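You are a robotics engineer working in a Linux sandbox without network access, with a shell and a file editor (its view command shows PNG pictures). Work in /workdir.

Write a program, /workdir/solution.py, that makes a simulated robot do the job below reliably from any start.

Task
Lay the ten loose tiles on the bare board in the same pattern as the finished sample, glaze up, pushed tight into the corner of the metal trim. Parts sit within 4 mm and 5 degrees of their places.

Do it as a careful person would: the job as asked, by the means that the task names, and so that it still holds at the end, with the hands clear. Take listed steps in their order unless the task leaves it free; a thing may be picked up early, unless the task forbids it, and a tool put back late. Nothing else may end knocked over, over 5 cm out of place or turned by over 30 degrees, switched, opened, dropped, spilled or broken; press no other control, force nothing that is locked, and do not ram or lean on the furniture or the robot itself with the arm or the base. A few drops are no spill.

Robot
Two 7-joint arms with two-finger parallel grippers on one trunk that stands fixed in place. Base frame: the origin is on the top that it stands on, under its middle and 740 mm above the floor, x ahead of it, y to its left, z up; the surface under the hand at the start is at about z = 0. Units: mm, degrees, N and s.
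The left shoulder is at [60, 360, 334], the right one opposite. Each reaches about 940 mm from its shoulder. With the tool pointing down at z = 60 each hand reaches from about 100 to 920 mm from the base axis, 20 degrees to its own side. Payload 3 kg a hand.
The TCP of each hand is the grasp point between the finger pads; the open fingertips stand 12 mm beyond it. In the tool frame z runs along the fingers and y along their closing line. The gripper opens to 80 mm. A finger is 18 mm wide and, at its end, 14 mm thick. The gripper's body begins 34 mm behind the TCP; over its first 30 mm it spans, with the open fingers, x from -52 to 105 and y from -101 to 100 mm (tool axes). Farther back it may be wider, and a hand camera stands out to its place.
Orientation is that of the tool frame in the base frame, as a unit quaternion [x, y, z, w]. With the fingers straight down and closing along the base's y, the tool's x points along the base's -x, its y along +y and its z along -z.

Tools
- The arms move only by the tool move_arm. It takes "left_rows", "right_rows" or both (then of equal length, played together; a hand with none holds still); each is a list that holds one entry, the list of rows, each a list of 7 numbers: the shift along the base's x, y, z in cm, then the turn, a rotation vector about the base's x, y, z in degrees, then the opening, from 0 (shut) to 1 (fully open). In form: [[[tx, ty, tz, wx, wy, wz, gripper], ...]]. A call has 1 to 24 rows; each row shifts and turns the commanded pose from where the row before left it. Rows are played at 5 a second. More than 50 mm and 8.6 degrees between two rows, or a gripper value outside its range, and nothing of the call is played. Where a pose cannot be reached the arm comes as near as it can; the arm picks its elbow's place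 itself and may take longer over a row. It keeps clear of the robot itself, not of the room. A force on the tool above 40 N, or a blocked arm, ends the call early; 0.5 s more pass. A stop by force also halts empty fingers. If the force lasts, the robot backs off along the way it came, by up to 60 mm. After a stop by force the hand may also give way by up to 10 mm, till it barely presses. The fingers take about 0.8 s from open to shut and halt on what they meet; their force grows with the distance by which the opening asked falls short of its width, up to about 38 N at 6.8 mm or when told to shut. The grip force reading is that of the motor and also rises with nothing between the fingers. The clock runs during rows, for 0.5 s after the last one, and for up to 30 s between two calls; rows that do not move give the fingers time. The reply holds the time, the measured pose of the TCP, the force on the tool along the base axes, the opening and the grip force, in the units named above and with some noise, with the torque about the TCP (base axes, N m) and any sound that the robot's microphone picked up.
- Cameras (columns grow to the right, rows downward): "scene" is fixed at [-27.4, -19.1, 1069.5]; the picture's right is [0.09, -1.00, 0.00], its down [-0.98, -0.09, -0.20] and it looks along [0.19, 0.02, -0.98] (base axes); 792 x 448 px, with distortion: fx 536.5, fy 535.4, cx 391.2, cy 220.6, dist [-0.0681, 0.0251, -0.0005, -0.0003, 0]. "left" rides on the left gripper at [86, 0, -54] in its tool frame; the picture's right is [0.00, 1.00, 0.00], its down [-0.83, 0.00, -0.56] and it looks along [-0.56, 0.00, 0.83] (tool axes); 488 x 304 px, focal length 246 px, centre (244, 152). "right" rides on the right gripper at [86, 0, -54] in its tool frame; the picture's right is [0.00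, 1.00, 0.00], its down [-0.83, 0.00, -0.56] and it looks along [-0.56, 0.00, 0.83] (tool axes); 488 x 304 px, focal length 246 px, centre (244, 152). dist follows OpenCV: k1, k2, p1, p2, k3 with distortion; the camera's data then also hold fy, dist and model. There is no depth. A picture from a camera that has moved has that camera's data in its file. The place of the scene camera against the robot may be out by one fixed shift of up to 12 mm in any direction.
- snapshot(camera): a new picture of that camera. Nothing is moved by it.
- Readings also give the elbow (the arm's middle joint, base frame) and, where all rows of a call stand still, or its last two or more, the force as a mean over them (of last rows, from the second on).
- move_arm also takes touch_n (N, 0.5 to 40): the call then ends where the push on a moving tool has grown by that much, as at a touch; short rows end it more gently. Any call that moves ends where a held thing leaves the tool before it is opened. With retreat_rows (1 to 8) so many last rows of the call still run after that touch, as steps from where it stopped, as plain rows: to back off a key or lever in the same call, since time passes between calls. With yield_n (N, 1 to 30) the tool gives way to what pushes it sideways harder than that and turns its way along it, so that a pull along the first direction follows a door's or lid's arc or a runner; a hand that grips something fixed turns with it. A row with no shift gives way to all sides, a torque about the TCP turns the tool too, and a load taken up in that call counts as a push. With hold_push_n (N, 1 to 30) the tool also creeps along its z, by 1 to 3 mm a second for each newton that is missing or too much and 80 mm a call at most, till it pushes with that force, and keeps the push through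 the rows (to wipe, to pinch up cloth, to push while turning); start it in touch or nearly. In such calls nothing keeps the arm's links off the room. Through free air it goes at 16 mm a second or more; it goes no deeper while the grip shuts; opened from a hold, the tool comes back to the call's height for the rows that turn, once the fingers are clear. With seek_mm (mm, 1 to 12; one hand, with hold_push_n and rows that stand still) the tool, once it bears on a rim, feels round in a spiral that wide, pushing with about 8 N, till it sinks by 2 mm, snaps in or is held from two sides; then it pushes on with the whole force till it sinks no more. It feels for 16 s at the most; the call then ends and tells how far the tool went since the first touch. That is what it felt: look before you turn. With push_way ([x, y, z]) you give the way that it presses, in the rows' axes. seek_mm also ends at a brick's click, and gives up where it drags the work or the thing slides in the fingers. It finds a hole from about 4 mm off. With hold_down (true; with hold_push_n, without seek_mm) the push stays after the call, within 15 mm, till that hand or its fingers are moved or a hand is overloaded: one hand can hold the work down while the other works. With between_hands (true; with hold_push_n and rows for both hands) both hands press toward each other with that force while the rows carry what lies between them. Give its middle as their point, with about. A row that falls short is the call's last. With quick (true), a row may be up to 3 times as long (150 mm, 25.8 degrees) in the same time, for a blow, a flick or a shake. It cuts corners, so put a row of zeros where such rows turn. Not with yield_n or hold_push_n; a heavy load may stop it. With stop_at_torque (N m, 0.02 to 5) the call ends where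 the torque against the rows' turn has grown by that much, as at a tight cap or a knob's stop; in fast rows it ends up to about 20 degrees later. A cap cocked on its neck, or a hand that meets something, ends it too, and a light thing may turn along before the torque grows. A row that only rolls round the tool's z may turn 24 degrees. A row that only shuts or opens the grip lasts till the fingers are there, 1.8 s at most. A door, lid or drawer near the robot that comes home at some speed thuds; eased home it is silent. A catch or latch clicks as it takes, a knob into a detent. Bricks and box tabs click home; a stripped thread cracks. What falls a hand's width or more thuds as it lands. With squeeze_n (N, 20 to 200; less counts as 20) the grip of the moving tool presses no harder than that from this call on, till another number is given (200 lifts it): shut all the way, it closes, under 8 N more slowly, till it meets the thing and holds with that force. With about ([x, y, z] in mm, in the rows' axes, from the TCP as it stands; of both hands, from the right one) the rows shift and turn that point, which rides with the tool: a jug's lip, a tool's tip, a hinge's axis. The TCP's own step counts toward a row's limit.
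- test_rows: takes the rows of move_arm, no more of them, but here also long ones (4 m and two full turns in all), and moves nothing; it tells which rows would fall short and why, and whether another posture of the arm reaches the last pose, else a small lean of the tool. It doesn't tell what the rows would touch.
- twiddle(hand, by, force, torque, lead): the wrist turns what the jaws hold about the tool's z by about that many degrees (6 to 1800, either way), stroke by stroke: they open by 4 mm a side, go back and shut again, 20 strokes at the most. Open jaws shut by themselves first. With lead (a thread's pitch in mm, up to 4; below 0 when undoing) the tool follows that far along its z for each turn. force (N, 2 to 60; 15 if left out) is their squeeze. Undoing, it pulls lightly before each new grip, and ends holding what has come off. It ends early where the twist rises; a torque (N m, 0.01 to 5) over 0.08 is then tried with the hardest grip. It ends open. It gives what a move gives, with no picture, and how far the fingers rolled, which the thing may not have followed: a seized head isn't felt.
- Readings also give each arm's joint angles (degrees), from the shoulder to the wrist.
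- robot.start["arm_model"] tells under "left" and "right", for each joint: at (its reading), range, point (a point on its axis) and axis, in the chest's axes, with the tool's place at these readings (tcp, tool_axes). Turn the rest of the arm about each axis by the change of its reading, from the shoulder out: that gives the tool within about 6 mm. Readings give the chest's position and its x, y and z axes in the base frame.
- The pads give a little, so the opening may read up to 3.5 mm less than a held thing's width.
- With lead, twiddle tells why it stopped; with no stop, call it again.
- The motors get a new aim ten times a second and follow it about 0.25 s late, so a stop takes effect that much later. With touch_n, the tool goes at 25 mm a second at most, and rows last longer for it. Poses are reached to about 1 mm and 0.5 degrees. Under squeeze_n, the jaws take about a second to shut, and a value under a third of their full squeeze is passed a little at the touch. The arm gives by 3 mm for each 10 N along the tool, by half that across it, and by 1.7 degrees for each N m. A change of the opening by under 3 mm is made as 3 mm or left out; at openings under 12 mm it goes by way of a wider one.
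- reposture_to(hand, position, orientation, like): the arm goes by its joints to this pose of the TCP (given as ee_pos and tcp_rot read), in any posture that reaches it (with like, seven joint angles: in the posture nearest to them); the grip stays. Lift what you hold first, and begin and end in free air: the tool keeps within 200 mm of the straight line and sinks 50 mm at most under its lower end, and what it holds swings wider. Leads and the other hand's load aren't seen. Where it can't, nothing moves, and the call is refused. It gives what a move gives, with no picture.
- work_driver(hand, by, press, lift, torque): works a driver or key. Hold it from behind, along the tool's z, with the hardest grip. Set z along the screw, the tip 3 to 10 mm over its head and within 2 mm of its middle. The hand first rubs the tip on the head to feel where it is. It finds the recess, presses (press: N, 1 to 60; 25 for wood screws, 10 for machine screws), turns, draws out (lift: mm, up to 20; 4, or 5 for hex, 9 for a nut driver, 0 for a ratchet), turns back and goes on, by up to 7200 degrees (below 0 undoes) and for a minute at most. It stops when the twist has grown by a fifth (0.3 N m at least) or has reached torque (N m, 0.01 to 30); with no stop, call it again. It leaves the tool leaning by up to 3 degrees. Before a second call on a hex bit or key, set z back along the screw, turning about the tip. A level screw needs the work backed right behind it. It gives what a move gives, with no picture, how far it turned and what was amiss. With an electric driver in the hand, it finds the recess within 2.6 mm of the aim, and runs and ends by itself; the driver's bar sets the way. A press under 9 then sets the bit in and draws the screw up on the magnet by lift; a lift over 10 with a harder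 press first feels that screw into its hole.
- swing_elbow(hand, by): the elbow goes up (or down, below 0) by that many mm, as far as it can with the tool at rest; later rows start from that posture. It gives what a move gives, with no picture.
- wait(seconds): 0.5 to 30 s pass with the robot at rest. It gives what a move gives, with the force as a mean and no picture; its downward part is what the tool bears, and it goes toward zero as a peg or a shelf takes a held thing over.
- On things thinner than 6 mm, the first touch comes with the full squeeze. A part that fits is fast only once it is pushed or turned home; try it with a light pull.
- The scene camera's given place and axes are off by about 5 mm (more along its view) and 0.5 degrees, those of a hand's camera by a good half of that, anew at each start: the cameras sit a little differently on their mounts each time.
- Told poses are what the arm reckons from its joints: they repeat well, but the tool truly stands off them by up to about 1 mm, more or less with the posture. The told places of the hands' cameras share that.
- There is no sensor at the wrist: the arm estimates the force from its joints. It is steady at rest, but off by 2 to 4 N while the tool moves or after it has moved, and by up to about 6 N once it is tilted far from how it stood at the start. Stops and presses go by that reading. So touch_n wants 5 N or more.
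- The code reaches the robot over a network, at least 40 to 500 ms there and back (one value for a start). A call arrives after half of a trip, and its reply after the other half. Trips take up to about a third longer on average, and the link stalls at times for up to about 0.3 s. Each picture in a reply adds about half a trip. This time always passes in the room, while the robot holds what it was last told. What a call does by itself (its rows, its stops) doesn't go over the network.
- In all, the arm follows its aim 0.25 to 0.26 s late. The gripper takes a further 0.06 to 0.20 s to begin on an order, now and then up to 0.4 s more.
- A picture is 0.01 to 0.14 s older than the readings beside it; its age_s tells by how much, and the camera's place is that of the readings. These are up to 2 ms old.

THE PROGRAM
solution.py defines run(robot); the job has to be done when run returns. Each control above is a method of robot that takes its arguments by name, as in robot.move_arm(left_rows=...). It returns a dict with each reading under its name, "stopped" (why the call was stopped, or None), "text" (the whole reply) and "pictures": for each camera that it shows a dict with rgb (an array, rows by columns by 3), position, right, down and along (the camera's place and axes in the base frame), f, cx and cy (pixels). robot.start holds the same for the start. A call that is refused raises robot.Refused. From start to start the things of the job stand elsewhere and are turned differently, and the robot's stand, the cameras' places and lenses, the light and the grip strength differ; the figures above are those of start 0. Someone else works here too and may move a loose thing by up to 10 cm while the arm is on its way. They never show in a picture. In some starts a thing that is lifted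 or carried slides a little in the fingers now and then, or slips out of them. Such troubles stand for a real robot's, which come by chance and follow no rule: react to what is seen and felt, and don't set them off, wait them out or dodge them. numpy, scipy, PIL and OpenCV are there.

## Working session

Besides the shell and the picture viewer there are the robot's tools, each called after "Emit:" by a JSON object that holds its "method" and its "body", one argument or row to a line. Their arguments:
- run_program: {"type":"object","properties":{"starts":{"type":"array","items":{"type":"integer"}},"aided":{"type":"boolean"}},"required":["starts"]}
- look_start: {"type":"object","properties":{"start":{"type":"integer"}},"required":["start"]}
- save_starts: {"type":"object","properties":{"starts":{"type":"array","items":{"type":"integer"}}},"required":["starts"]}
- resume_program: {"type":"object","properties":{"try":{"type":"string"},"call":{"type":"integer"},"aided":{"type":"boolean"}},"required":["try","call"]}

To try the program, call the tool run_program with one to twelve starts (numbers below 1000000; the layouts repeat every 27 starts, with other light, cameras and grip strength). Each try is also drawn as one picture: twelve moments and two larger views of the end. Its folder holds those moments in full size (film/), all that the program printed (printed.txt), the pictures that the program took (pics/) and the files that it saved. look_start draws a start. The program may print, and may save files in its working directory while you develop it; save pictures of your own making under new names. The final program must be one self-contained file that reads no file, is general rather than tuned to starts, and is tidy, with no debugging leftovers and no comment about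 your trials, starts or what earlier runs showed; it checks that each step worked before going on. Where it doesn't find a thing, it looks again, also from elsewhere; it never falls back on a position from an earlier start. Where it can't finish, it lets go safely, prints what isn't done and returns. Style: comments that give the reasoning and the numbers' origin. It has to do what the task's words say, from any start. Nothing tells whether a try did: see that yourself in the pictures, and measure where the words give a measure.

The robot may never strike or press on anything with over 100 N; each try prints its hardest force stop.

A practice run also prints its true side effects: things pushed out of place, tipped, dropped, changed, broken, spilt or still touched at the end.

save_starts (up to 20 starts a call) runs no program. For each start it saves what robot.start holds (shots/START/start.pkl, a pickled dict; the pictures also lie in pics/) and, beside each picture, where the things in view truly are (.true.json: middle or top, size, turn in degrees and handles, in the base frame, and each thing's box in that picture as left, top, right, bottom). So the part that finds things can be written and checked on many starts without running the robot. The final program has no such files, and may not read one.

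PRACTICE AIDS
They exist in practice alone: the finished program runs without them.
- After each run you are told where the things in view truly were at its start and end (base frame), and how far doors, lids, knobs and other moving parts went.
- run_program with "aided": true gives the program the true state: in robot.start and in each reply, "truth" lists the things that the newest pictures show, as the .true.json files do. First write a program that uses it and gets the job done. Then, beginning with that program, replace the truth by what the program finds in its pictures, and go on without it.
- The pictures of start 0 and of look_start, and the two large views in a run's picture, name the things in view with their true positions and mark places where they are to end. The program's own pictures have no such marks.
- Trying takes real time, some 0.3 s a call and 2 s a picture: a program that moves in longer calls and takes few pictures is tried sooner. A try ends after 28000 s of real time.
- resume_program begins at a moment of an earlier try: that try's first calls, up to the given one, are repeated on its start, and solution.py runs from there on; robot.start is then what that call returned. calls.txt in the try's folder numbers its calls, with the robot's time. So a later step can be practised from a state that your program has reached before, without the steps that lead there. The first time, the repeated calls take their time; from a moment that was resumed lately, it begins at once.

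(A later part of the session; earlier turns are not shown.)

View /workdir/runs/003_start2/pics/000_scene.png

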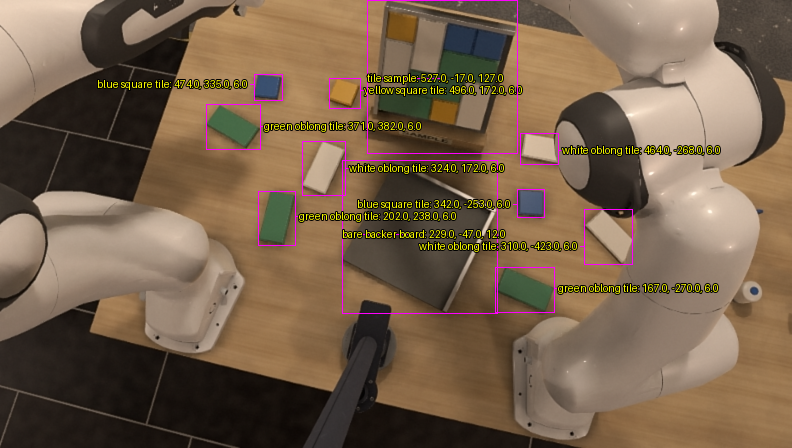

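```bash
cd /workdir; cat > tmp/lay.py <<'E'
import pickle,json,numpy as np
for i in range(34):
    d=pickle.load(open(f'shots/{i}/start.pkl','rb'))
    t=json.load(open(f'shots/{i}/pics/000_scene.true.json'))['things']
    b=[x for x in t if 'board' in x['name']]; s=[x for x in t if 'sample' in x['name']]
    tl=[x for x in t if x['name'].endswith('tile')]
    oth=[x['name'] for x in t if x not in b+s+tl]
    p=d['pictures']['scene']
    print(i,'B',[(x['centre'],x['size'],x['yaw']) for x in b],'S',[(x['centre'],x['size'],x['yaw']) for x in s],len(tl),set(tuple(x['size']) for x in tl),set(x['tilt'] for x in tl),oth)
    print('    L',d['left_ee_pos'],'R',d['right_ee_pos'],'cam',p['position'],p['f'],p['rgb'].shape,d['pictures']['left']['f'],d['pictures']['left']['rgb'].shape, d['arm_model']['left']['point'][0],d['chest position'])
    print('    ',[(int(x['centre'][0]),int(x['centre'][1])) for x in tl])
E
python3 tmp/lay.py
```

```text
0 B [([283.0, -122.0, 12.0], [226.0, 226.0, 24.0], -90.0)] S [([522.0, -115.0, 127.0], [240.0, 200.0, 254.0], -90.0)] 10 {(103.0, 51.0, 12.0), (51.0, 51.0, 12.0)} {0} []
    L [644.4, 213.8, 291.1] R [501.0, -249.9, 245.4] cam [ -27.4  -19.1 1069.5] 536.5 (448, 792, 3) 245.5 (304, 488, 3) [60.0, 360.0, 0.0] [0.1, -0.1, 334.1]
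     [(309, -283), (250, 44), (253, -416), (515, 73), (361, -430), (343, 307), (193, -310), (145, 171), (329, 113), (498, -375)]
1 B [([250.0, 291.0, 12.0], [226.0, 226.0, 24.0], 177.0)] S [([578.0, 248.0, 127.0], [240.0, 200.0, 254.0], -89.0)] 9 {(103.0, 51.0, 12.0), (51.0, 51.0, 12.0)} {0} []
    L [427.5, 533.2, 348.1] R [579.2, 86.2, 345.8] cam [-160.   -52.  1382.2] 567.9 (448, 792, 3) 245.5 (304, 488, 3) [60.0, 360.0, 0.0] [-0.1, 0.1, 334.1]
     [(420, 189), (294, 491), (104, -36), (427, 286), (328, 26), (492, 606), (98, 98), (439, 450), (472, -39)]
2 B [([229.0, -47.0, 12.0], [226.0, 226.0, 24.0], 165.0)] S [([527.0, -17.0, 127.0], [240.0, 200.0, 254.0], -90.0)] 9 {(103.0, 51.0, 12.0), (51.0, 51.0, 12.0)} {0} []
    L [460.3, 355.0, 310.6] R [675.3, -30.3, 284.7] cam [  12.1  -37.7 1057.8] 542.5 (448, 792, 3) 245.5 (304, 488, 3) [60.0, 360.0, 0.0] [0.1, 0.1, 334.0]
     [(324, 172), (464, -268), (474, 335), (342, -253), (371, 382), (167, -270), (202, 238), (496, 172), (310, -423)]
3 B [([287.0, -133.0, 12.0], [226.0, 226.0, 24.0], -99.0)] S [([581.0, -38.0, 127.0], [240.0, 200.0, 254.0], -101.0)] 10 {(103.0, 51.0, 12.0), (51.0, 51.0, 12.0)} {0} []
    L [570.8, 182.0, 319.8] R [523.6, -219.3, 341.5] cam [   8.3  -19.5 1147. ] 551.8 (448, 792, 3) 245.5 (304, 488, 3) [60.0, 360.0, 0.0] [-0.1, 0.0, 333.9]
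     [(418, -336), (359, 189), (310, -428), (343, 52), (498, -474), (236, 326), (205, -332), (213, 173), (472, 185), (246, -564)]
4 B [([335.0, -154.0, 12.0], [226.0, 226.0, 24.0], -180.0)] S [([617.0, -114.0, 127.0], [240.0, 200.0, 254.0], -91.0)] 10 {(103.0, 51.0, 12.0), (51.0, 51.0, 12.0)} {0} []
    L [633.5, 188.9, 279.0] R [517.2, -233.0, 305.7] cam [ -69.8    3.9 1064.5] 417.2 (448, 792, 3) 245.5 (304, 488, 3) [60.0, 360.0, 0.0] [0.0, 0.1, 333.9]
     [(512, -342), (314, 293), (229, -422), (169, 28), (417, -400), (197, 280), (305, -321), (474, 77), (274, 95), (313, -513)]
5 B [([283.0, 378.0, 12.0], [226.0, 226.0, 24.0], -90.0)] S [([555.0, 383.0, 127.0], [240.0, 200.0, 254.0], -96.0)] 8 {(103.0, 51.0, 12.0), (51.0, 51.0, 12.0)} {0} ['red wing handle', 'blue wing handle', 'valve actuator']
    L [351.8, 425.7, 316.4] R [538.2, 39.7, 288.9] cam [ -36.8 1005.3  785.2] 567.9 (448, 792, 3) 245.5 (304, 488, 3) [60.0, 360.0, 0.0] [-0.0, 0.0, 333.9]
     [(315, 561), (495, 159), (203, 623), (463, 49), (409, 794), (371, 667), (496, 630), (327, 168)]
6 B [([205.0, -23.0, 12.0], [226.0, 226.0, 24.0], 179.0)] S [([609.0, -62.0, 127.0], [240.0, 200.0, 254.0], -87.0)] 10 {(103.0, 51.0, 12.0), (51.0, 51.0, 12.0)} {0} []
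    L [468.8, 326.2, 297.5] R [636.7, -156.7, 282.0] cam [  10.4   52.3 1097.9] 454.7 (448, 792, 3) 245.5 (304, 488, 3) [60.0, 360.0, 0.0] [-0.1, -0.1, 334.1]
     [(396, -353), (333, 395), (295, -342), (393, 56), (383, -242), (478, 243), (252, -221), (150, 233), (304, 230), (341, -467)]
7 B [([329.0, -13.0, 12.0], [226.0, 226.0, 24.0], 0.0)] S [([608.0, -93.0, 127.0], [240.0, 200.0, 254.0], -98.0)] 10 {(103.0, 51.0, 12.0), (51.0, 51.0, 12.0)} {0} []
    L [461.2, 444.8, 348.3] R [539.5, -105.6, 302.2] cam [3.0000e-01 8.2300e+01 1.1649e+03] 458.3 (448, 792, 3) 245.5 (304, 488, 3) [60.0, 360.0, 0.0] [0.1, 0.0, 334.3]
     [(421, -228), (357, 226), (297, -216), (211, 279), (347, -332), (348, 381), (82, -118), (93, 133), (480, 199), (229, -456)]
8 B [([236.0, -29.0, 12.0], [226.0, 226.0, 24.0], -85.0)] S [([516.0, -12.0, 127.0], [240.0, 200.0, 254.0], -91.0)] 10 {(103.0, 51.0, 12.0), (51.0, 51.0, 12.0)} {0} []
    L [488.7, 460.6, 283.1] R [589.7, -58.0, 318.1] cam [ -30.5  104.  1113.9] 440.9 (448, 792, 3) 245.5 (304, 488, 3) [60.0, 360.0, 0.0] [-0.0, 0.0, 334.0]
     [(287, -237), (126, 222), (141, -232), (299, 169), (453, -345), (291, 442), (468, -245), (476, 247), (224, 267), (286, -455)]
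9 B [([318.0, -71.0, 12.0], [226.0, 226.0, 24.0], -176.0)] S [([574.0, -96.0, 127.0], [240.0, 200.0, 254.0], -87.0)] 10 {(103.0, 51.0, 12.0), (51.0, 51.0, 12.0)} {0} []
    L [603.8, 229.3, 278.4] R [592.7, -260.0, 346.1] cam [  -9.6   -4.9 1076. ] 541.3 (448, 792, 3) 245.5 (304, 488, 3) [60.0, 360.0, 0.0] [-0.1, 0.1, 333.9]
     [(473, -328), (295, 111), (170, -456), (450, 115), (392, -267), (369, 301), (256, -294), (206, 244), (357, 188), (396, -506)]
10 B [([294.0, 377.0, 12.0], [226.0, 226.0, 24.0], -86.0)] S [([563.0, 430.0, 127.0], [240.0, 200.0, 254.0], -100.0)] 9 {(103.0, 51.0, 12.0), (51.0, 51.0, 12.0)} {0} []
    L [366.8, 480.6, 256.6] R [551.6, 93.2, 329.4] cam [-279.5 1346.4  915.7] 567.9 (448, 792, 3) 245.5 (304, 488, 3) [60.0, 360.0, 0.0] [-0.0, -0.1, 333.9]
     [(323, -57), (300, 751), (231, 88), (306, 560), (146, 744), (257, 204), (169, 592), (475, 668), (449, 174)]
11 B [([246.0, -24.0, 12.0], [226.0, 226.0, 24.0], -91.0)] S [([610.0, 6.0, 127.0], [240.0, 200.0, 254.0], -82.0)] 10 {(103.0, 51.0, 12.0), (51.0, 51.0, 12.0)} {0} []
    L [415.6, 472.9, 258.5] R [613.8, 22.8, 285.5] cam [  16.6  119.  1105.5] 567.9 (448, 792, 3) 245.5 (304, 488, 3) [60.0, 360.0, 0.0] [-0.1, -0.0, 334.1]
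     [(472, -428), (262, 183), (287, -286), (462, 196), (436, -248), (283, 432), (301, -188), (374, 268), (474, 347), (411, -132)]
12 B [([291.0, -106.0, 12.0], [226.0, 226.0, 24.0], -94.0)] S [([593.0, -117.0, 127.0], [240.0, 200.0, 254.0], -104.0)] 10 {(103.0, 51.0, 12.0), (51.0, 51.0, 12.0)} {0} []
    L [586.2, 317.7, 332.1] R [591.6, -147.0, 299.6] cam [313.6 848.8 422.8] 567.9 (448, 792, 3) 245.5 (304, 488, 3) [60.0, 360.0, 0.0] [0.0, -0.0, 334.1]
     [(487, -374), (352, 66), (304, -408), (466, 153), (169, -520), (189, 269), (346, -284), (182, 101), (294, 245), (100, -181)]
13 B [([247.0, 372.0, 12.0], [226.0, 226.0, 24.0], -93.0)] S [([598.0, 480.0, 127.0], [240.0, 200.0, 254.0], -91.0)] 9 {(103.0, 51.0, 12.0), (51.0, 51.0, 12.0)} {0} ['red wing handle', 'valve actuator', 'blue wing handle', 'valve actuator']
    L [373.1, 444.9, 277.2] R [519.3, 2.8, 328.7] cam [-383.5 1080.7 1165.3] 501.2 (448, 792, 3) 245.5 (304, 488, 3) [60.0, 360.0, 0.0] [0.1, -0.0, 334.0]
     [(432, 292), (87, 784), (431, 481), (536, 258), (246, 802), (287, 186), (317, 591), (191, 543), (588, 139)]
14 B [([306.0, 151.0, 12.0], [226.0, 226.0, 24.0], -179.0)] S [([559.0, 250.0, 127.0], [240.0, 200.0, 254.0], -97.0)] 9 {(103.0, 51.0, 12.0), (51.0, 51.0, 12.0)} {0} []
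    L [337.6, 388.5, 304.9] R [607.9, 80.4, 241.1] cam [  9.9 922.5 709.3] 466.0 (448, 792, 3) 245.5 (304, 488, 3) [60.0, 360.0, 0.0] [0.1, -0.2, 334.1]
     [(486, -32), (276, 373), (408, -261), (383, 328), (397, 564), (350, -85), (214, 547), (457, 457), (205, -243)]
15 B [([245.0, -131.0, 12.0], [226.0, 226.0, 24.0], -86.0)] S [([581.0, -42.0, 127.0], [240.0, 200.0, 254.0], -86.0)] 10 {(103.0, 51.0, 12.0), (51.0, 51.0, 12.0)} {0} []
    L [514.1, 145.7, 288.5] R [547.1, -351.0, 306.1] cam [ -46.6  121.5 1057.6] 354.2 (448, 792, 3) 245.5 (304, 488, 3) [60.0, 360.0, 0.0] [0.1, 0.1, 333.9]
     [(522, -238), (327, 75), (354, -403), (185, 74), (500, -379), (272, 302), (241, -302), (125, 177), (371, 256), (198, -560)]
16 B [([297.0, 474.0, 12.0], [226.0, 226.0, 24.0], -94.0)] S [([605.0, 501.0, 127.0], [240.0, 200.0, 254.0], -98.0)] 9 {(103.0, 51.0, 12.0), (51.0, 51.0, 12.0)} {0} ['red wing handle', 'blue wing handle']
    L [365.6, 504.1, 269.2] R [506.0, 93.6, 254.0] cam [-169.9  989.9  817.1] 504.9 (448, 792, 3) 245.5 (304, 488, 3) [60.0, 360.0, 0.0] [-0.2, 0.0, 333.8]
     [(516, 228), (365, 796), (271, 199), (348, 669), (484, 758), (371, 278), (193, 792), (109, 566), (428, 63)]
17 B [([275.0, 455.0, 12.0], [226.0, 226.0, 24.0], -85.0)] S [] 8 {(103.0, 51.0, 12.0), (51.0, 51.0, 12.0)} {0} ['blue wing handle', 'valve actuator']
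    L [68.4, 779.3, 299.9] R [476.5, 91.9, 274.9] cam [  71.5 1077.6  862.7] 391.3 (448, 792, 3) 245.5 (304, 488, 3) [60.0, 360.0, 0.0] [-0.1, 0.0, 334.1]
     [(335, 287), (189, 652), (581, 323), (479, 881), (489, 188), (444, 679), (173, 810), (299, 862)]
18 B [([270.0, -154.0, 12.0], [226.0, 226.0, 24.0], -95.0)] S [([581.0, -89.0, 127.0], [240.0, 200.0, 254.0], -109.0)] 10 {(103.0, 51.0, 12.0), (51.0, 51.0, 12.0)} {0} []
    L [568.4, 245.4, 274.4] R [442.6, -198.7, 244.5] cam [148.1 691.5 762.6] 507.7 (448, 792, 3) 245.5 (304, 488, 3) [60.0, 360.0, 0.0] [-0.0, 0.1, 333.9]
     [(355, -330), (448, 149), (240, -347), (306, 80), (533, -291), (287, 332), (257, -476), (172, 21), (61, 93), (468, -412)]
19 B [([191.0, -13.0, 12.0], [226.0, 226.0, 24.0], -175.0)] S [([597.0, -19.0, 127.0], [240.0, 200.0, 254.0], -85.0)] 10 {(103.0, 51.0, 12.0), (51.0, 51.0, 12.0)} {0} []
    L [514.6, 334.1, 264.5] R [616.9, -141.7, 336.3] cam [  60.2 -787.5  631.2] 437.3 (448, 792, 3) 245.5 (304, 488, 3) [60.0, 360.0, 0.0] [-0.0, -0.0, 334.0]
     [(299, -237), (254, 169), (395, -224), (375, 119), (402, 19), (389, 281), (170, -233), (216, 287), (452, 396), (247, -422)]
20 B [([253.0, 81.0, 12.0], [226.0, 226.0, 24.0], -91.0)] S [([605.0, 100.0, 127.0], [240.0, 200.0, 254.0], -77.0)] 10 {(103.0, 51.0, 12.0), (51.0, 51.0, 12.0)} {0} []
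    L [441.0, 506.8, 334.4] R [554.3, 78.5, 287.3] cam [  -4.9   11.2 1062.5] 567.9 (448, 792, 3) 245.5 (304, 488, 3) [60.0, 360.0, 0.0] [0.1, 0.1, 334.0]
     [(526, -218), (271, 251), (379, -110), (514, 365), (189, -174), (288, 366), (207, -99), (423, 251), (394, 465), (210, -329)]
21 B [([283.0, 478.0, 12.0], [226.0, 226.0, 24.0], -90.0)] S [([611.0, 466.0, 127.0], [240.0, 200.0, 254.0], -99.0)] 9 {(103.0, 51.0, 12.0), (51.0, 51.0, 12.0)} {0} ['red wing handle', 'blue wing handle', 'valve actuator']
    L [69.1, 780.3, 243.4] R [553.3, 86.8, 321.4] cam [ 104.5  725.5 1050.3] 296.9 (448, 792, 3) 245.5 (304, 488, 3) [60.0, 360.0, 0.0] [-0.0, -0.1, 333.8]
     [(362, 280), (550, 703), (320, 657), (167, 26), (419, 793), (249, 282), (210, 772), (154, 662), (446, 168)]
22 B [([236.0, -13.0, 12.0], [226.0, 226.0, 24.0], -12.0)] S [([601.0, 21.0, 127.0], [240.0, 200.0, 254.0], -87.0)] 10 {(103.0, 51.0, 12.0), (51.0, 51.0, 12.0)} {0} []
    L [502.0, 446.5, 318.7] R [582.2, -141.9, 310.4] cam [   9.7   92.4 1120.3] 558.7 (448, 792, 3) 245.5 (304, 488, 3) [60.0, 360.0, 0.0] [-0.1, -0.1, 334.1]
     [(600, -301), (276, 421), (219, -347), (421, 175), (440, -158), (433, 322), (306, -218), (313, 201), (193, 318), (452, -480)]
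23 B [([283.0, 378.0, 12.0], [226.0, 226.0, 24.0], -90.0)] S [([609.0, 415.0, 127.0], [240.0, 200.0, 254.0], -99.0)] 10 {(103.0, 51.0, 12.0), (51.0, 51.0, 12.0)} {0} ['red wing handle']
    L [68.6, 779.8, 260.5] R [555.4, 66.3, 272.4] cam [  81.2 1234.9  675.8] 436.2 (448, 792, 3) 245.5 (304, 488, 3) [60.0, 360.0, 0.0] [0.2, -0.2, 334.0]
     [(429, 203), (405, 846), (389, 53), (350, 593), (222, -58), (114, 714), (225, 190), (176, 589), (447, 615), (229, 74)]
24 B [([206.0, -112.0, 12.0], [226.0, 226.0, 24.0], 178.0)] S [([616.0, -76.0, 127.0], [240.0, 200.0, 254.0], -84.0)] 10 {(103.0, 51.0, 12.0), (51.0, 51.0, 12.0)} {0} []
    L [590.7, 329.5, 296.2] R [605.1, -255.0, 324.6] cam [  10.3   14.8 1143.6] 461.2 (448, 792, 3) 245.5 (304, 488, 3) [60.0, 360.0, 0.0] [0.0, -0.2, 334.0]
     [(429, -118), (271, 91), (242, -297), (370, 209), (528, -273), (286, 352), (379, -243), (56, 148), (432, 36), (359, -438)]
25 B [([263.0, -129.0, 12.0], [226.0, 226.0, 24.0], -167.0)] S [([566.0, -124.0, 127.0], [240.0, 200.0, 254.0], -113.0)] 10 {(103.0, 51.0, 12.0), (51.0, 51.0, 12.0)} {0} []
    L [557.5, 266.4, 287.7] R [626.1, -246.2, 290.6] cam [118.  705.1 739. ] 517.3 (448, 792, 3) 245.5 (304, 488, 3) [60.0, 360.0, 0.0] [-0.1, 0.0, 334.0]
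     [(525, -338), (353, 84), (157, -549), (342, 236), (504, -421), (226, 270), (230, -381), (178, 78), (491, 199), (359, -489)]
26 B [([308.0, -91.0, 12.0], [226.0, 226.0, 24.0], -98.0)] S [([564.0, -192.0, 127.0], [240.0, 200.0, 254.0], -88.0)] 9 {(103.0, 51.0, 12.0), (51.0, 51.0, 12.0)} {0} []
    L [512.0, 269.0, 296.3] R [629.8, -267.5, 250.6] cam [ -42.1   37.  1063.8] 416.4 (448, 792, 3) 245.5 (304, 488, 3) [60.0, 360.0, 0.0] [0.0, -0.0, 334.0]
     [(168, 149), (241, -434), (570, 0), (424, -498), (278, 174), (215, -278), (384, 340), (433, 158), (373, -313)]
27 B [([283.0, -122.0, 12.0], [226.0, 226.0, 24.0], -90.0)] S [([522.0, -116.0, 127.0], [240.0, 200.0, 254.0], -90.0)] 10 {(103.0, 51.0, 12.0), (51.0, 51.0, 12.0)} {0} []
    L [599.7, 190.9, 331.0] R [566.3, -310.7, 339.4] cam [-95.6 -14.9 875.9] 344.3 (448, 792, 3) 245.5 (304, 488, 3) [60.0, 360.0, 0.0] [-0.0, -0.2, 333.9]
     [(309, -283), (250, 44), (253, -416), (515, 72), (361, -430), (343, 307), (193, -310), (145, 171), (329, 113), (498, -375)]
28 B [([250.0, 291.0, 12.0], [226.0, 226.0, 24.0], 177.0)] S [([578.0, 248.0, 127.0], [240.0, 200.0, 254.0], -89.0)] 10 {(103.0, 51.0, 12.0), (51.0, 51.0, 12.0)} {0} []
    L [428.3, 547.6, 348.0] R [542.1, 74.3, 259.5] cam [-345.3 1237.5  882.7] 567.9 (448, 792, 3) 245.5 (304, 488, 3) [60.0, 360.0, 0.0] [0.1, 0.1, 333.9]
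     [(420, 189), (293, 491), (104, -36), (427, 286), (328, 26), (492, 607), (98, 98), (86, 573), (438, 450), (472, -39)]
29 B [([229.0, -48.0, 12.0], [226.0, 226.0, 24.0], 165.0)] S [([527.0, -17.0, 127.0], [240.0, 200.0, 254.0], -90.0)] 10 {(103.0, 51.0, 12.0), (51.0, 51.0, 12.0)} {0} []
    L [506.2, 441.1, 294.6] R [484.3, -21.9, 345.7] cam [-109.3    8.9 1097.3] 530.7 (448, 792, 3) 245.5 (304, 488, 3) [60.0, 360.0, 0.0] [-0.0, 0.0, 334.1]
     [(440, -410), (324, 172), (464, -268), (474, 335), (342, -253), (371, 381), (167, -270), (202, 238), (496, 172), (310, -423)]
30 B [([287.0, -133.0, 12.0], [226.0, 226.0, 24.0], -99.0)] S [([581.0, -38.0, 127.0], [240.0, 200.0, 254.0], -101.0)] 10 {(103.0, 51.0, 12.0), (51.0, 51.0, 12.0)} {0} []
    L [609.3, 228.1, 267.8] R [577.7, -242.5, 290.8] cam [ -23.5   44.5 1133.1] 536.8 (448, 792, 3) 245.5 (304, 488, 3) [60.0, 360.0, 0.0] [-0.1, 0.0, 334.0]
     [(418, -336), (359, 189), (310, -428), (343, 52), (498, -474), (236, 326), (205, -332), (213, 173), (472, 185), (246, -564)]
31 B [([335.0, -154.0, 12.0], [226.0, 226.0, 24.0], -180.0)] S [([617.0, -113.0, 127.0], [240.0, 200.0, 254.0], -91.0)] 10 {(103.0, 51.0, 12.0), (51.0, 51.0, 12.0)} {0} []
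    L [638.5, 156.8, 266.4] R [538.5, -235.1, 322.4] cam [  32.3    6.1 1100.5] 470.7 (448, 792, 3) 245.5 (304, 488, 3) [60.0, 360.0, 0.0] [-0.1, 0.0, 334.2]
     [(512, -341), (313, 294), (229, -422), (169, 28), (417, -400), (197, 280), (306, -321), (474, 78), (273, 95), (313, -513)]
32 B [([283.0, 378.0, 12.0], [226.0, 226.0, 24.0], -90.0)] S [([555.0, 383.0, 127.0], [240.0, 200.0, 254.0], -96.0)] 10 {(103.0, 51.0, 12.0), (51.0, 51.0, 12.0)} {0} []
    L [439.1, 516.8, 346.9] R [548.3, 111.7, 303.5] cam [  59.8  685.  1016.5] 567.9 (448, 792, 3) 245.5 (304, 488, 3) [60.0, 360.0, 0.0] [-0.0, 0.1, 334.0]
     [(115, 229), (315, 561), (495, 159), (203, 623), (463, 49), (409, 794), (137, 53), (371, 667), (496, 630), (327, 168)]
33 B [([205.0, -23.0, 12.0], [226.0, 226.0, 24.0], 179.0)] S [([609.0, -62.0, 127.0], [240.0, 200.0, 254.0], -87.0)] 9 {(103.0, 51.0, 12.0), (51.0, 51.0, 12.0)} {0} []
    L [500.8, 393.9, 262.9] R [480.8, -66.8, 243.3] cam [  16.  -986.8  351.3] 567.9 (448, 792, 3) 245.5 (304, 488, 3) [60.0, 360.0, 0.0] [0.2, 0.1, 334.0]
     [(396, -353), (333, 395), (295, -342), (393, 56), (383, -242), (478, 243), (252, -221), (304, 230), (341, -467)]
```

```bash
cd /workdir; python3 -c "
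import pickle,cv2,numpy as np
L=lambda i:pickle.load(open(f'shots/{i}/start.pkl','rb'))['pictures']['scene']['rgb'][:,:,::-1]
for k,ids in enumerate([[12,13,14,16,17,18],[19,21,23,25,32,33]]):
  s=[L(i) for i in ids]
  cv2.imwrite(f'tmp/m{k}.png',np.vstack([np.hstack(s[i:i+2]) for i in range(0,6,2)]))
"; python3 - <<'E'
import json,glob
seen={}
for i in range(34):
    for c in ['scene','left','right']:
        for x in json.load(open(f'/workdir/shots/{i}/pics/000_{c}.true.json'))['things']:
            if 'tile' not in x['name'] and 'board' not in x['name'] and c=='scene': print(i,x)
E
```

```text
5 {'name': 'red wing handle', 'centre': [370.0, -180.0, 13.0], 'size': [56.0, 17.0, 26.0], 'yaw': -82.0, 'tilt': 0, 'foot_top_z': [0.0, 26.0], 'box': [579, 61, 591, 78]}
5 {'name': 'blue wing handle', 'centre': [420.0, -290.0, 13.0], 'size': [56.0, 17.0, 26.0], 'yaw': -82.0, 'tilt': 0, 'foot_top_z': [0.0, 26.0], 'box': [582, 36, 594, 52]}
5 {'name': 'valve actuator', 'centre': [270.0, -205.0, 28.0], 'size': [40.0, 40.0, 55.0], 'yaw': -90.0, 'tilt': 0, 'foot_top_z': [0.0, 55.0], 'box': [618, 65, 641, 91]}
13 {'name': 'red wing handle', 'centre': [370.0, -180.0, 13.0], 'size': [56.0, 17.0, 26.0], 'yaw': -82.0, 'tilt': 0, 'foot_top_z': [0.0, 26.0], 'box': [488, 124, 497, 135]}
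13 {'name': 'valve actuator', 'centre': [270.0, -205.0, 28.0], 'size': [40.0, 40.0, 55.0], 'yaw': -90.0, 'tilt': 0, 'foot_top_z': [0.0, 55.0], 'box': [514, 129, 524, 136]}
13 {'name': 'blue wing handle', 'centre': [420.0, -290.0, 13.0], 'size': [56.0, 17.0, 26.0], 'yaw': -82.0, 'tilt': 0, 'foot_top_z': [0.0, 26.0], 'box': [495, 105, 504, 115]}
13 {'name': 'valve actuator', 'centre': [340.0, -270.0, 28.0], 'size': [40.0, 40.0, 55.0], 'yaw': -90.0, 'tilt': 0, 'foot_top_z': [0.0, 55.0], 'box': [508, 112, 521, 129]}
16 {'name': 'red wing handle', 'centre': [370.0, -80.0, 13.0], 'size': [56.0, 17.0, 26.0], 'yaw': -82.0, 'tilt': 0, 'foot_top_z': [0.0, 26.0], 'box': [555, 64, 569, 80]}
16 {'name': 'blue wing handle', 'centre': [420.0, -190.0, 13.0], 'size': [56.0, 17.0, 26.0], 'yaw': -82.0, 'tilt': 0, 'foot_top_z': [0.0, 26.0], 'box': [565, 42, 578, 56]}
17 {'name': 'blue wing handle', 'centre': [420.0, -190.0, 13.0], 'size': [56.0, 17.0, 26.0], 'yaw': -82.0, 'tilt': 0, 'foot_top_z': [0.0, 26.0], 'box': [418, 75, 424, 86]}
17 {'name': 'valve actuator', 'centre': [250.0, -190.0, 28.0], 'size': [40.0, 40.0, 55.0], 'yaw': -90.0, 'tilt': 0, 'foot_top_z': [0.0, 55.0], 'box': [462, 79, 472, 91]}
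21 {'name': 'red wing handle', 'centre': [370.0, -80.0, 13.0], 'size': [56.0, 17.0, 26.0], 'yaw': -82.0, 'tilt': 0, 'foot_top_z': [0.0, 26.0], 'box': [483, 122, 493, 134]}
21 {'name': 'blue wing handle', 'centre': [420.0, -190.0, 13.0], 'size': [56.0, 17.0, 26.0], 'yaw': -82.0, 'tilt': 0, 'foot_top_z': [0.0, 26.0], 'box': [491, 100, 500, 112]}
21 {'name': 'valve actuator', 'centre': [340.0, -170.0, 28.0], 'size': [40.0, 40.0, 55.0], 'yaw': -90.0, 'tilt': 0, 'foot_top_z': [0.0, 55.0], 'box': [501, 111, 514, 126]}
23 {'name': 'red wing handle', 'centre': [370.0, -180.0, 13.0], 'size': [56.0, 17.0, 26.0], 'yaw': -82.0, 'tilt': 0, 'foot_top_z': [0.0, 26.0], 'box': [362, 96, 367, 107]}
```

View /workdir/tmp/m0.png

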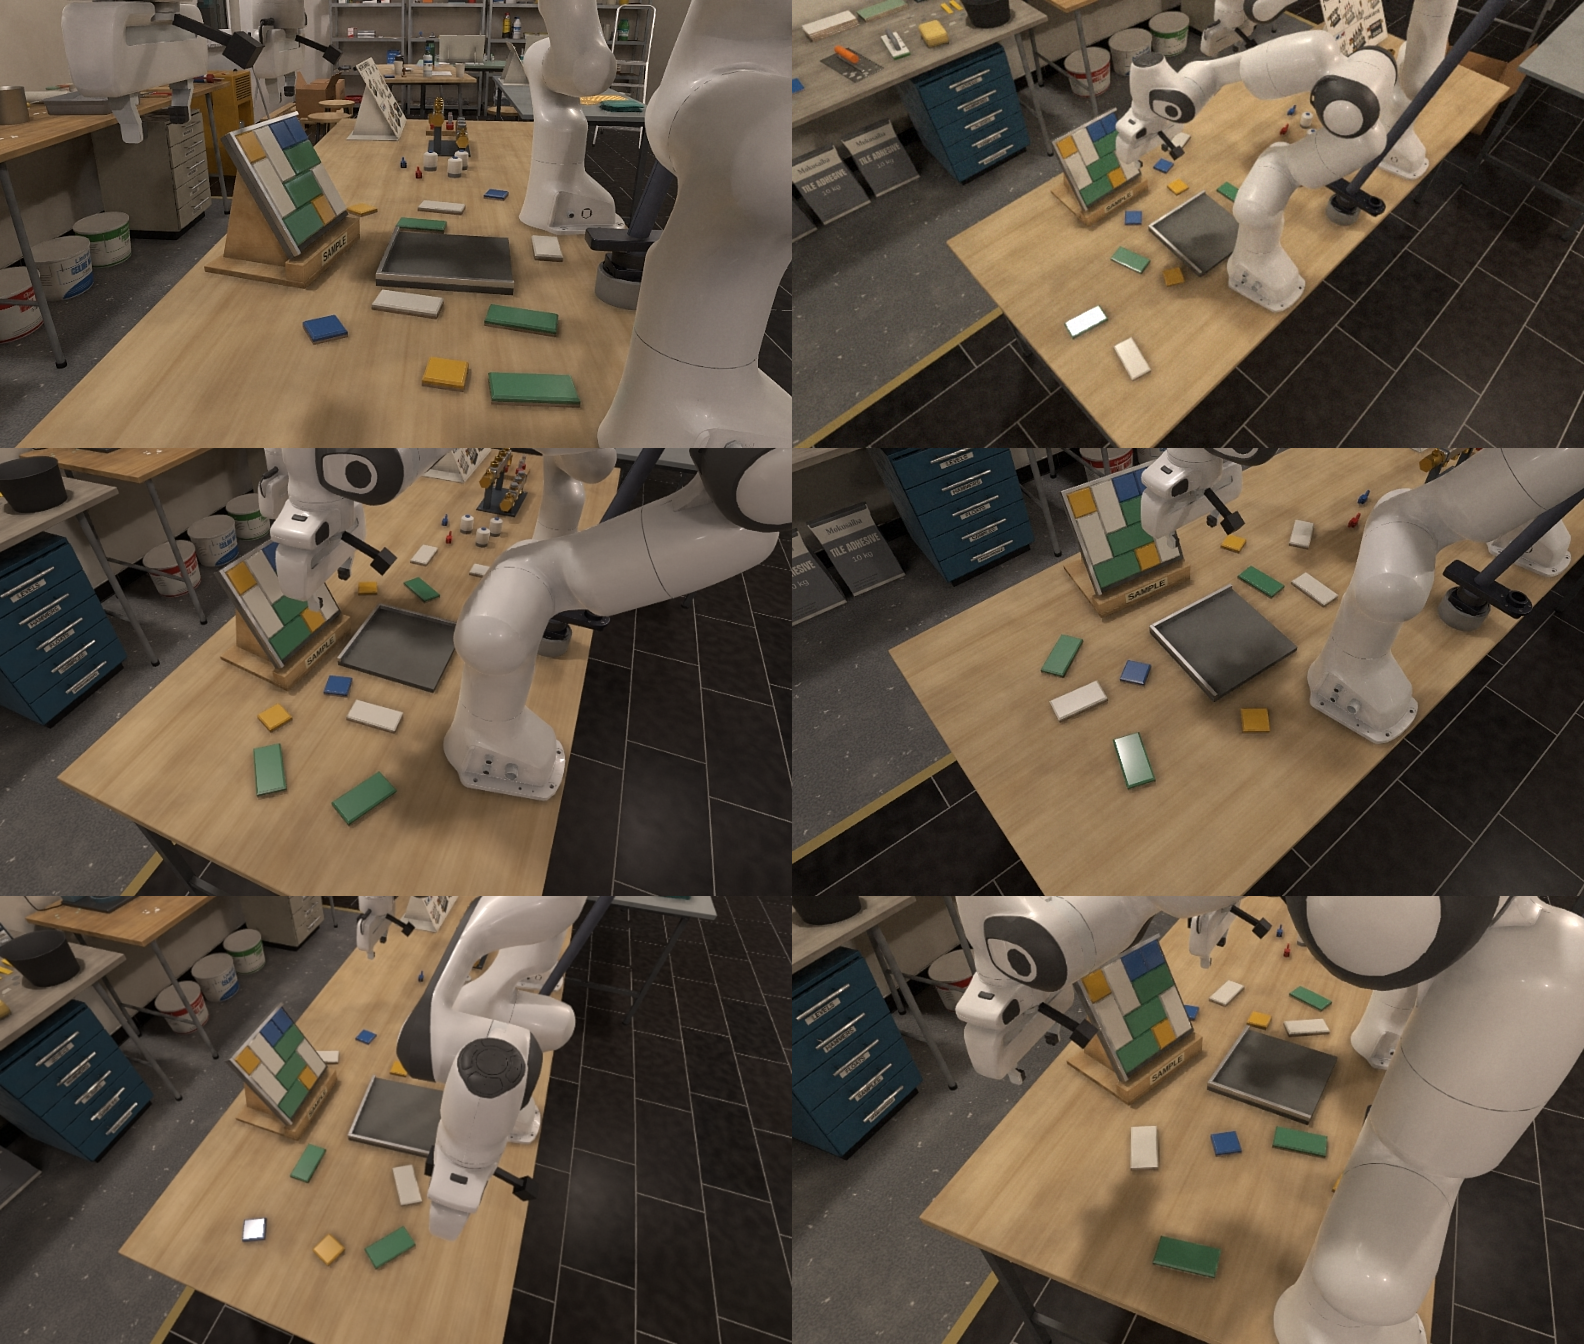

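View /workdir/tmp/m1.png

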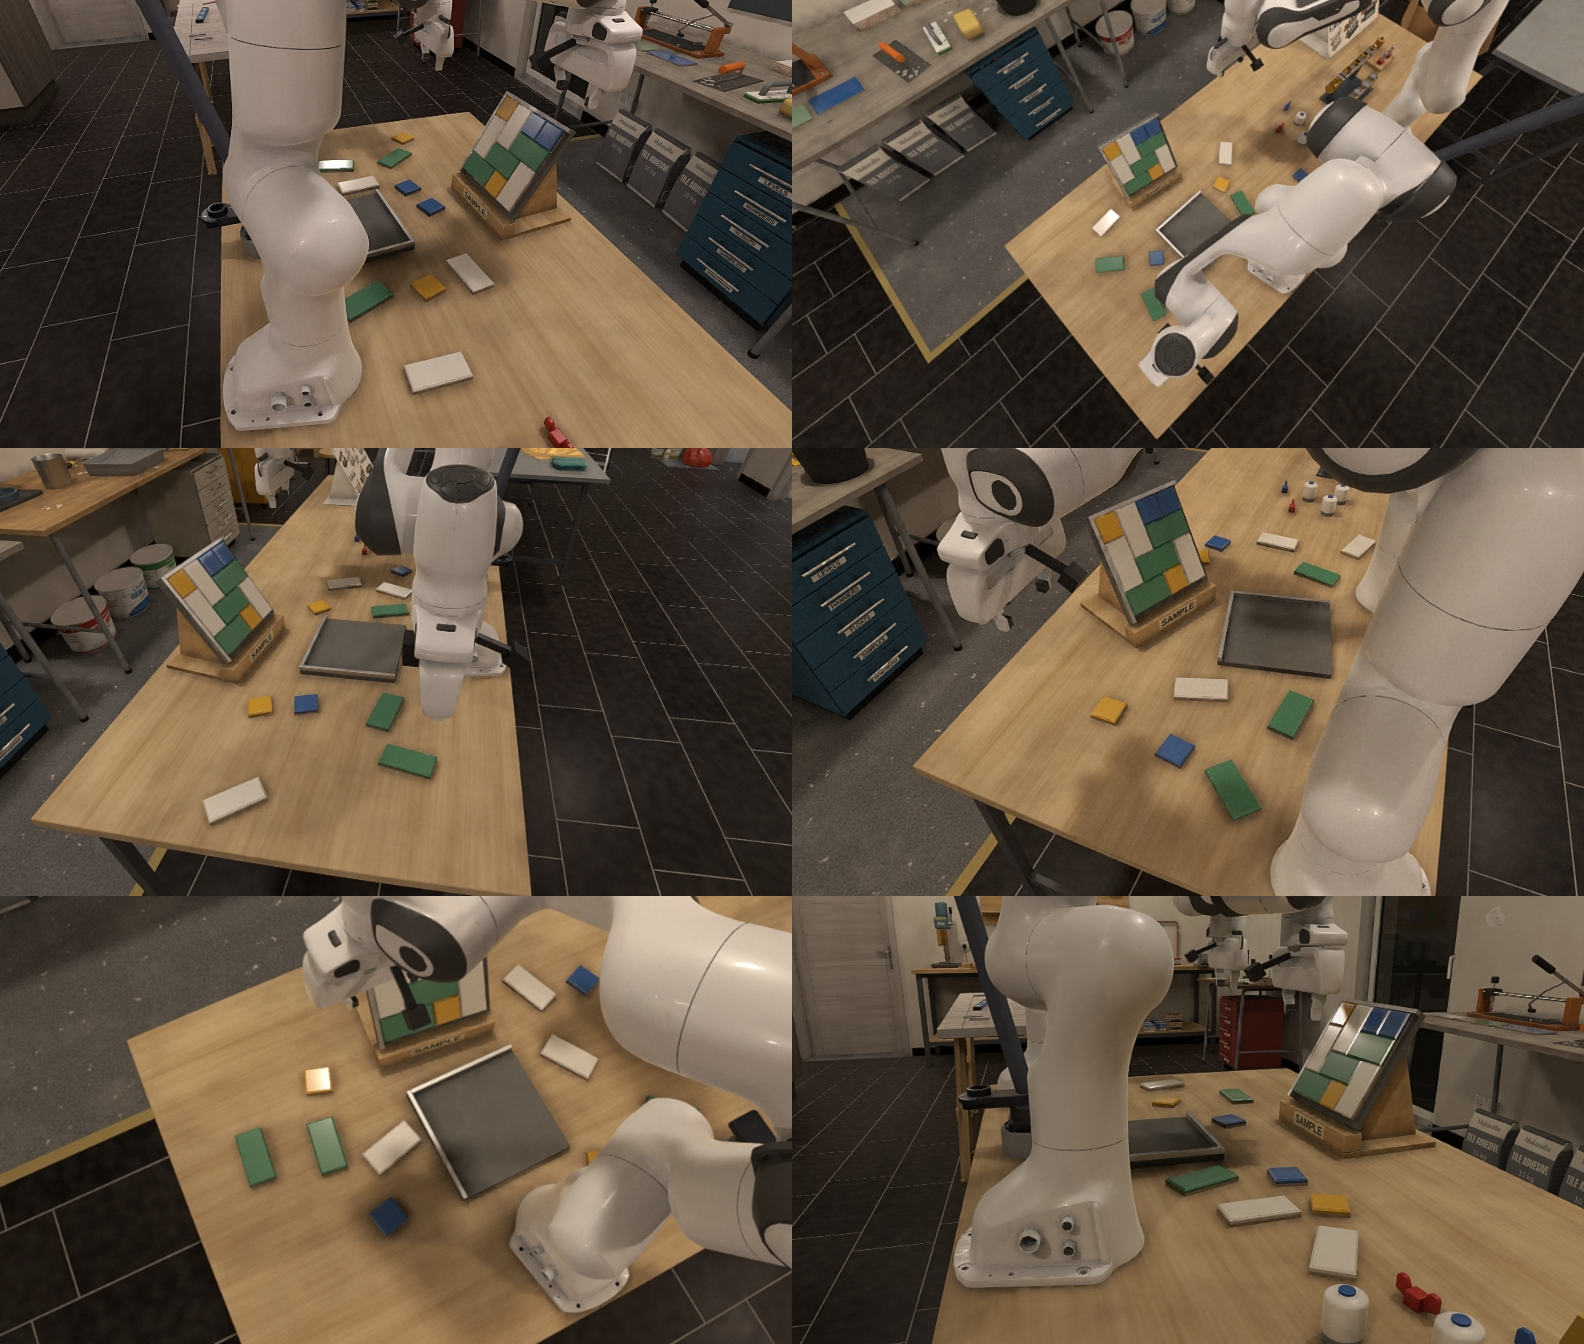

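```bash
cd /workdir; mkdir -p dev; cat > dev/base.py <<'E'
import numpy as np, pickle, time
from scipy.spatial.transform import Rotation as Rot
DOWN=np.diag([-1.,1,-1])
def Rz(d): return Rot.from_euler('z',d,degrees=True).as_matrix()
def Ry(d): return Rot.from_euler('y',d,degrees=True).as_matrix()
def Rx(d): return Rot.from_euler('x',d,degrees=True).as_matrix()
class X:
    def __init__(s,robot):
        s.r=robot; s.last=robot.start; s.log=[('start',robot.start)]
        s.p={h:np.array(robot.start[h+'_ee_pos'],float) for h in('left','right')}
        s.R={h:Rot.from_quat(robot.start[h+'_tcp_rot']).as_matrix() for h in('left','right')}
        s.g={h:1.0 for h in('left','right')}
    def rows(s,h,p,R,g=None,step=40):
        g=s.g[h] if g is None else g
        d=np.array(p,float)-s.p[h]; w=Rot.from_matrix(R@s.R[h].T).as_rotvec(degrees=True)
        n=max(1,int(np.ceil(max(np.linalg.norm(d)/step,np.linalg.norm(w)/8))))
        return [[*map(float,d/n/10),*map(float,w/n),g]]*n
    def go(s,h,p,R=None,g=None,step=40,tag='',show=False,**kw):
        R=s.R[h] if R is None else R
        rows=s.rows(h,p,R,g,step)
        while rows:
            t=time.time()
            r=s.r.move_arm(**{h+'_rows':[rows[:24]]},**kw); rows=rows[24:]
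            print(tag,h,'dt %.1f'%(time.time()-t),'t',r['time_s'],'want',np.round(p,1),'got',r[h+'_ee_pos'],r[h+'_tcp_rot'],'F',r[h+'_wrist_force'],'w',r[h+'_gripper_width'],r[h+'_finger_force'],r[h+'_joint angles'],r['stopped'],list(r['pictures']))
            if show: print(r['text'])
        s.p[h]=np.array(p,float); s.R[h]=R
        if r['stopped']: s.p[h]=np.array(r[h+'_ee_pos'],float)
        if g is not None: s.g[h]=g
        s.last=r; s.log.append((tag,r)); return r
    def snap(s,c,tag=''):
        t=time.time(); r=s.r.snapshot(camera=c); print('snap',c,tag,'%.1f'%(time.time()-t)); s.log.append(('snap '+tag,r)); return r
    def save(s):
        pickle.dump([(t,{k:(v if k!='pictures' else {c:dict(p) for c,p in v.items()}) for k,v in r.items()}) for t,r in s.log],open('log.pkl','wb'))
E
cat dev/base.py > solution.py; cat >> solution.py <<'E'
def run(robot):
    x=X(robot)
    try:
        x.go('right',[500,-400,400],show=True)
        x.go('left',[450,200,400])
        x.go('left',[330,-115,300],Ry(-15)@DOWN,tag='sample')
        r=x.snap('left'); print(r['text']); print(r.keys())
        x.go('left',[230,-120,150],Ry(25)@DOWN,tag='board')
        r=x.snap('left')
        t=time.time()
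        r=robot.test_rows(left_rows=[[[0,10,0,0,0,0,1]]*6]); print(time.time()-t,r)
        r=robot.test_rows(left_rows=[[[0,-10,0,0,0,0,1]]*6]); print(r)
        r=robot.test_rows(right_rows=[[[0,0,-38,0,0,0,1]]+[[-3,0,0,0,0,0,1]]*12]); print(r)
    finally: x.save()
E
```

```text
(no output)
```

Emit:
{"method": "run_program", "body": {
  "starts": [0],
  "aided": true
}}

```text
start 0: the program ran to its end; ended at 10 s after 9 calls; force stops 0; side effects: none; picture: runs/005_start0/film.png
truly, at the start (base frame, mm): bare backer board middle [283.0, -122.0, 12.0], turned -90.0 degrees; yellow square tile middle [309.0, -283.0, 6.0], turned 7.0 degrees; white oblong tile middle [250.0, 44.0, 6.0], turned -178.0 degrees; white oblong tile middle [253.0, -416.0, 6.0], turned -25.0 degrees; blue square tile middle [515.0, 73.0, 6.0], turned 127.0 degrees; blue square tile middle [361.0, -430.0, 6.0], turned -9.0 degrees; green oblong tile middle [343.0, 307.0, 6.0], turned -42.0 degrees; green oblong tile middle [193.0, -310.0, 6.0], turned 16.0 degrees; green oblong tile middle [145.0, 171.0, 6.0], turned -64.0 degrees; yellow square tile middle [329.0, 113.0, 6.0], turned 87.0 degrees; white oblong tile middle [498.0, -375.0, 6.0], turned -128.0 degrees; tile sample middle [522.0, -115.0, 127.0], turned -90.0 degrees
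truly, at the end (base frame, mm): bare backer board middle [283.0, -122.0, 12.0], turned -90.0 degrees; yellow square tile middle [309.0, -283.0, 6.0], turned 7.0 degrees; white oblong tile middle [250.0, 44.0, 6.0], turned -178.0 degrees; white oblong tile middle [253.0, -416.0, 6.0], turned -25.0 degrees; blue square tile middle [361.0, -430.0, 6.0], turned -9.0 degrees; green oblong tile middle [343.0, 307.0, 6.0], turned -42.0 degrees; green oblong tile middle [193.0, -310.0, 6.0], turned 16.0 degrees; green oblong tile middle [145.0, 171.0, 6.0], turned -64.0 degrees; yellow square tile middle [329.0, 113.0, 6.0], turned 87.0 degrees; white oblong tile middle [498.0, -375.0, 6.0], turned -128.0 degrees; tile sample middle [522.0, -115.0, 127.0], turned -90.0 degrees
, 12.0], 'yaw': 87.0, 'tilt': 0, 'foot_top_z': [0.0, 12.0]}, {'name': 'white oblong tile', 'centre': [498.0, -375.0, 6.0], 'size': [103.0, 51.0, 12.0], 'yaw': -128.0, 'tilt': 0, 'foot_top_z': [0.0, 12.0]}, {'name': 'tile sample', 'centre': [522.0, -115.0, 127.0], 'size': [240.0, 200.0, 254.0], 'yaw': -90.0, 'tilt': 0, 'foot_top_z': [0.0, 254.0]}], 'pictures': {}}
{'stopped': None, 'text': "right hand would fall short: row 9, 10, 11, 12, 13 (row 9: the arm would meet the robot's body; short by 5.0 mm and 0.0 degrees; no clear posture reaches the last pose from here)", 'right hand would fall short': "row 9, 10, 11, 12, 13 (row 9: the arm would meet the robot's body; short by 5.0 mm and 0.0 degrees; no clear posture reaches the last pose from here)", 'truth': [{'name': 'bare backer board', 'centre': [283.0, -122.0, 12.0], 'size': [226.0, 226.0, 24.0], 'yaw': -90.0, 'tilt': 0, 'foot_top_z': [0.0, 24.0]}, {'name': 'yellow square tile', 'centre': [309.0, -283.0, 6.0], 'size': [51.0, 51.0, 12.0], 'yaw': 7.0,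 'tilt': 0, 'foot_top_z': [0.0, 12.0]}, {'name': 'white oblong tile', 'centre': [250.0, 44.0, 6.0], 'size': [103.0, 51.0, 12.0], 'yaw': -178.0, 'tilt': 0, 'foot_top_z': [0.0, 12.0]}, {'name': 'white oblong tile', 'centre': [253.0, -416.0, 6.0], 'size': [103.0, 51.0, 12.0], 'yaw': -25.0, 'tilt': 0, 'foot_top_z': [0.0, 12.0]}, {'name': 'blue square tile', 'centre': [515.0, 73.0, 6.0], 'size': [51.0, 51.0, 12.0], 'yaw': 127.0, 'tilt': 0, 'foot_top_z': [0.0, 12.0]}, {'name': 'blue square tile', 'centre': [361.0, -430.0, 6.0], 'size': [51.0, 51.0, 12.0], 'yaw': -9.0, 'tilt': 0, 'foot_top_z': [0.0, 12.0]}, {'name': 'green oblong tile', 'centre': [343.0, 307.0, 6.0], 'size': [103.0, 51.0, 12.0], 'yaw': -42.0, 'tilt': 0, 'foot_top_z': [0.0, 12.0]}, {'name': 'green oblong tile', 'centre': [193.0, -310.0, 6.0], 'size': [103.0, 51.0, 12.0], 'yaw': 16.0, 'tilt': 0, 'foot_top_z': [0.0, 12.0]}, {'name': 'green oblong tile', 'centre': [145.0, 171.0, 6.0], 'size': [103.0, 51.0, 12.0], 'yaw': -64.0, 'tilt': 0, 'foot_top_z': [0.0, 12.0]}, {'name': 'yellow square tile', 'centre': [329.0, 113.0, 6.0], 'size': [51.0, 51.0, 12.0], 'yaw': 87.0, 'tilt': 0, 'foot_top_z': [0.0, 12.0]}, {'name': 'white oblong tile', 'centre': [498.0, -375.0, 6.0], 'size': [103.0, 51.0, 12.0], 'yaw': -128.0, 'tilt': 0, 'foot_top_z': [0.0, 12.0]}, {'name': 'tile sample', 'centre': [522.0, -115.0, 127.0], 'size': [240.0, 200.0, 254.0], 'yaw': -90.0, 'tilt': 0, 'foot_top_z': [0.0, 254.0]}], 'pictures': {}}
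```

```bash
cd /workdir; ls -R runs/005_start0; cut -c1-420 runs/005_start0/printed.txt; cat runs/005_start0/calls.txt | cut -c1-200
```

```text
runs/005_start0:
calls.txt
film
film.png
log.pkl
pics
printed.txt
solution.py

runs/005_start0/film:
00_0s.png
01_0s.png
02_0s.png
03_7s.png
04_7s.png
05_7s.png
06_7s.png
07_7s.png
08_7s.png
09_10s.png
10_10s.png
11_10s.png

runs/005_start0/pics:
000_left.json
000_left.png
000_right.json
000_right.png
000_scene.json
000_scene.png
005_left.json
005_left.png
007_left.json
007_left.png
 right dt 0.9 t 2.0 want [ 500 -400  400] got [499.4, -400.3, 400.7] [0.0, 1.0, 0.0, 0.0] F [0.5, 0.3, 0.2] w 79.9 0.1 [-10.4, -21.1, 4.6, 130.6, 1.8, 70.5, -6.8] None []
time_s: 2.0
left_ee_pos: [644.4, 213.4, 291.0]
left_tcp_rot: [0.0, 1.0, 0.0, 0.0]
left_wrist_force: [0.4, -0.3, 0.5]
left_ft_torque: [0.07, 0.05, -0.01]
left_gripper_width: 79.9
left_finger_force: 0.1
left_joint angles: [9.3, 11.5, 5.0, 109.9, -1.2, 58.7, 14.9]
left_elbow: [200.9, 330.1, 627.0]
right_ee_pos: [499.4, -400.3, 400.7]
right_tcp_rot: [0.0, 1.0, 0.0, 0.0]
right_wrist_force: [0.5, 0.3, 0.2]
right_ft_torque: [0.11, 0.07, -0.12]
right_gripper_width: 79.9
right_finger_force: 0.1
right_joint angles: [-10.4, -21.1, 4.6, 130.6, 1.8, 70.5, -6.8]
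right_elbow: [25.1, -347.0, 658.1]
right joints allow a turn about the tool's z of: [130.0, -210.0]
chest position: [0.1, -0.1, 334.1]
chest axes: [[1.0, -0.0001, 0.0], [0.0001, 1.0, 0.0], [0.0, 0.0, 1.0]]
 left dt 0.8 t 3.9 want [450 200 400] got [450.0, 200.1, 399.2] [0.0, 1.0, 0.0, 0.002] F [0.9, -1.7, 0.5] w 79.9 0.0 [12.9, -25.0, 8.2, 134.0, 3.6, 70.5, 19.2] None []
sample left dt 1.1 t 6.5 want [ 330 -115  300] got [329.9, -115.8, 299.5] [0.001, 0.991, -0.001, 0.13] F [1.8, 0.1, 1.6] w 79.9 0.0 [19.6, -1.5, 43.8, 127.1, -16.6, 48.3, 73.8] None []
snap left  0.6
taken
dict_keys(['stopped', 'text', 'taken', 'truth', 'pictures'])
board left dt 0.8 t 8.7 want [ 230 -120  150] got [229.8, -119.9, 149.9] [0.0, 0.976, 0.001, -0.216] F [1.6, -0.2, 2.7] w 79.9 0.1 [19.1, 21.5, 45.9, 127.9, 9.5, 48.3, 57.5] None []
snap left  0.4
0.32999300956726074 {'stopped': None, 'text': "left hand would fall short: row 5, 6 (row 5: the arm would meet the robot's body; short by 56.0 mm and 0.0 degrees; another posture of the arm reaches the last pose)", 'left hand would fall short': "row 5, 6 (row 5: the arm would meet the robot's body; short by 56.0 mm and 0.0 degrees; another posture of the arm reaches the last pose)", 'truth': [{'name': 'bare backer bo
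{'stopped': None, 'text': 'left hand would fall short: row 3, 4, 5, 6 (row 3: the arm is stretched; short by 16.0 mm and 0.0 degrees; no clear posture reaches the last pose from here)', 'left hand would fall short': 'row 3, 4, 5, 6 (row 3: the arm is stretched; short by 16.0 mm and 0.0 degrees; no clear posture reaches the last pose from here)', 'truth': [{'name': 'bare backer board', 'centre': [283.0, -122.0, 12.0],
{'stopped': None, 'text': "right hand would fall short: row 9, 10, 11, 12, 13 (row 9: the arm would meet the robot's body; short by 5.0 mm and 0.0 degrees; no clear posture reaches the last pose from here)", 'right hand would fall short': "row 9, 10, 11, 12, 13 (row 9: the arm would meet the robot's body; short by 5.0 mm and 0.0 degrees; no clear posture reaches the last pose from here)", 'truth': [{'name': 'bare bac
1 2.0 s move_arm
2 3.9 s move_arm
3 6.5 s move_arm
4 6.7 s snapshot
5 8.7 s move_arm
6 8.9 s snapshot
7 9.2 s test_rows
8 9.4 s test_rows
9 9.6 s test_rows
```

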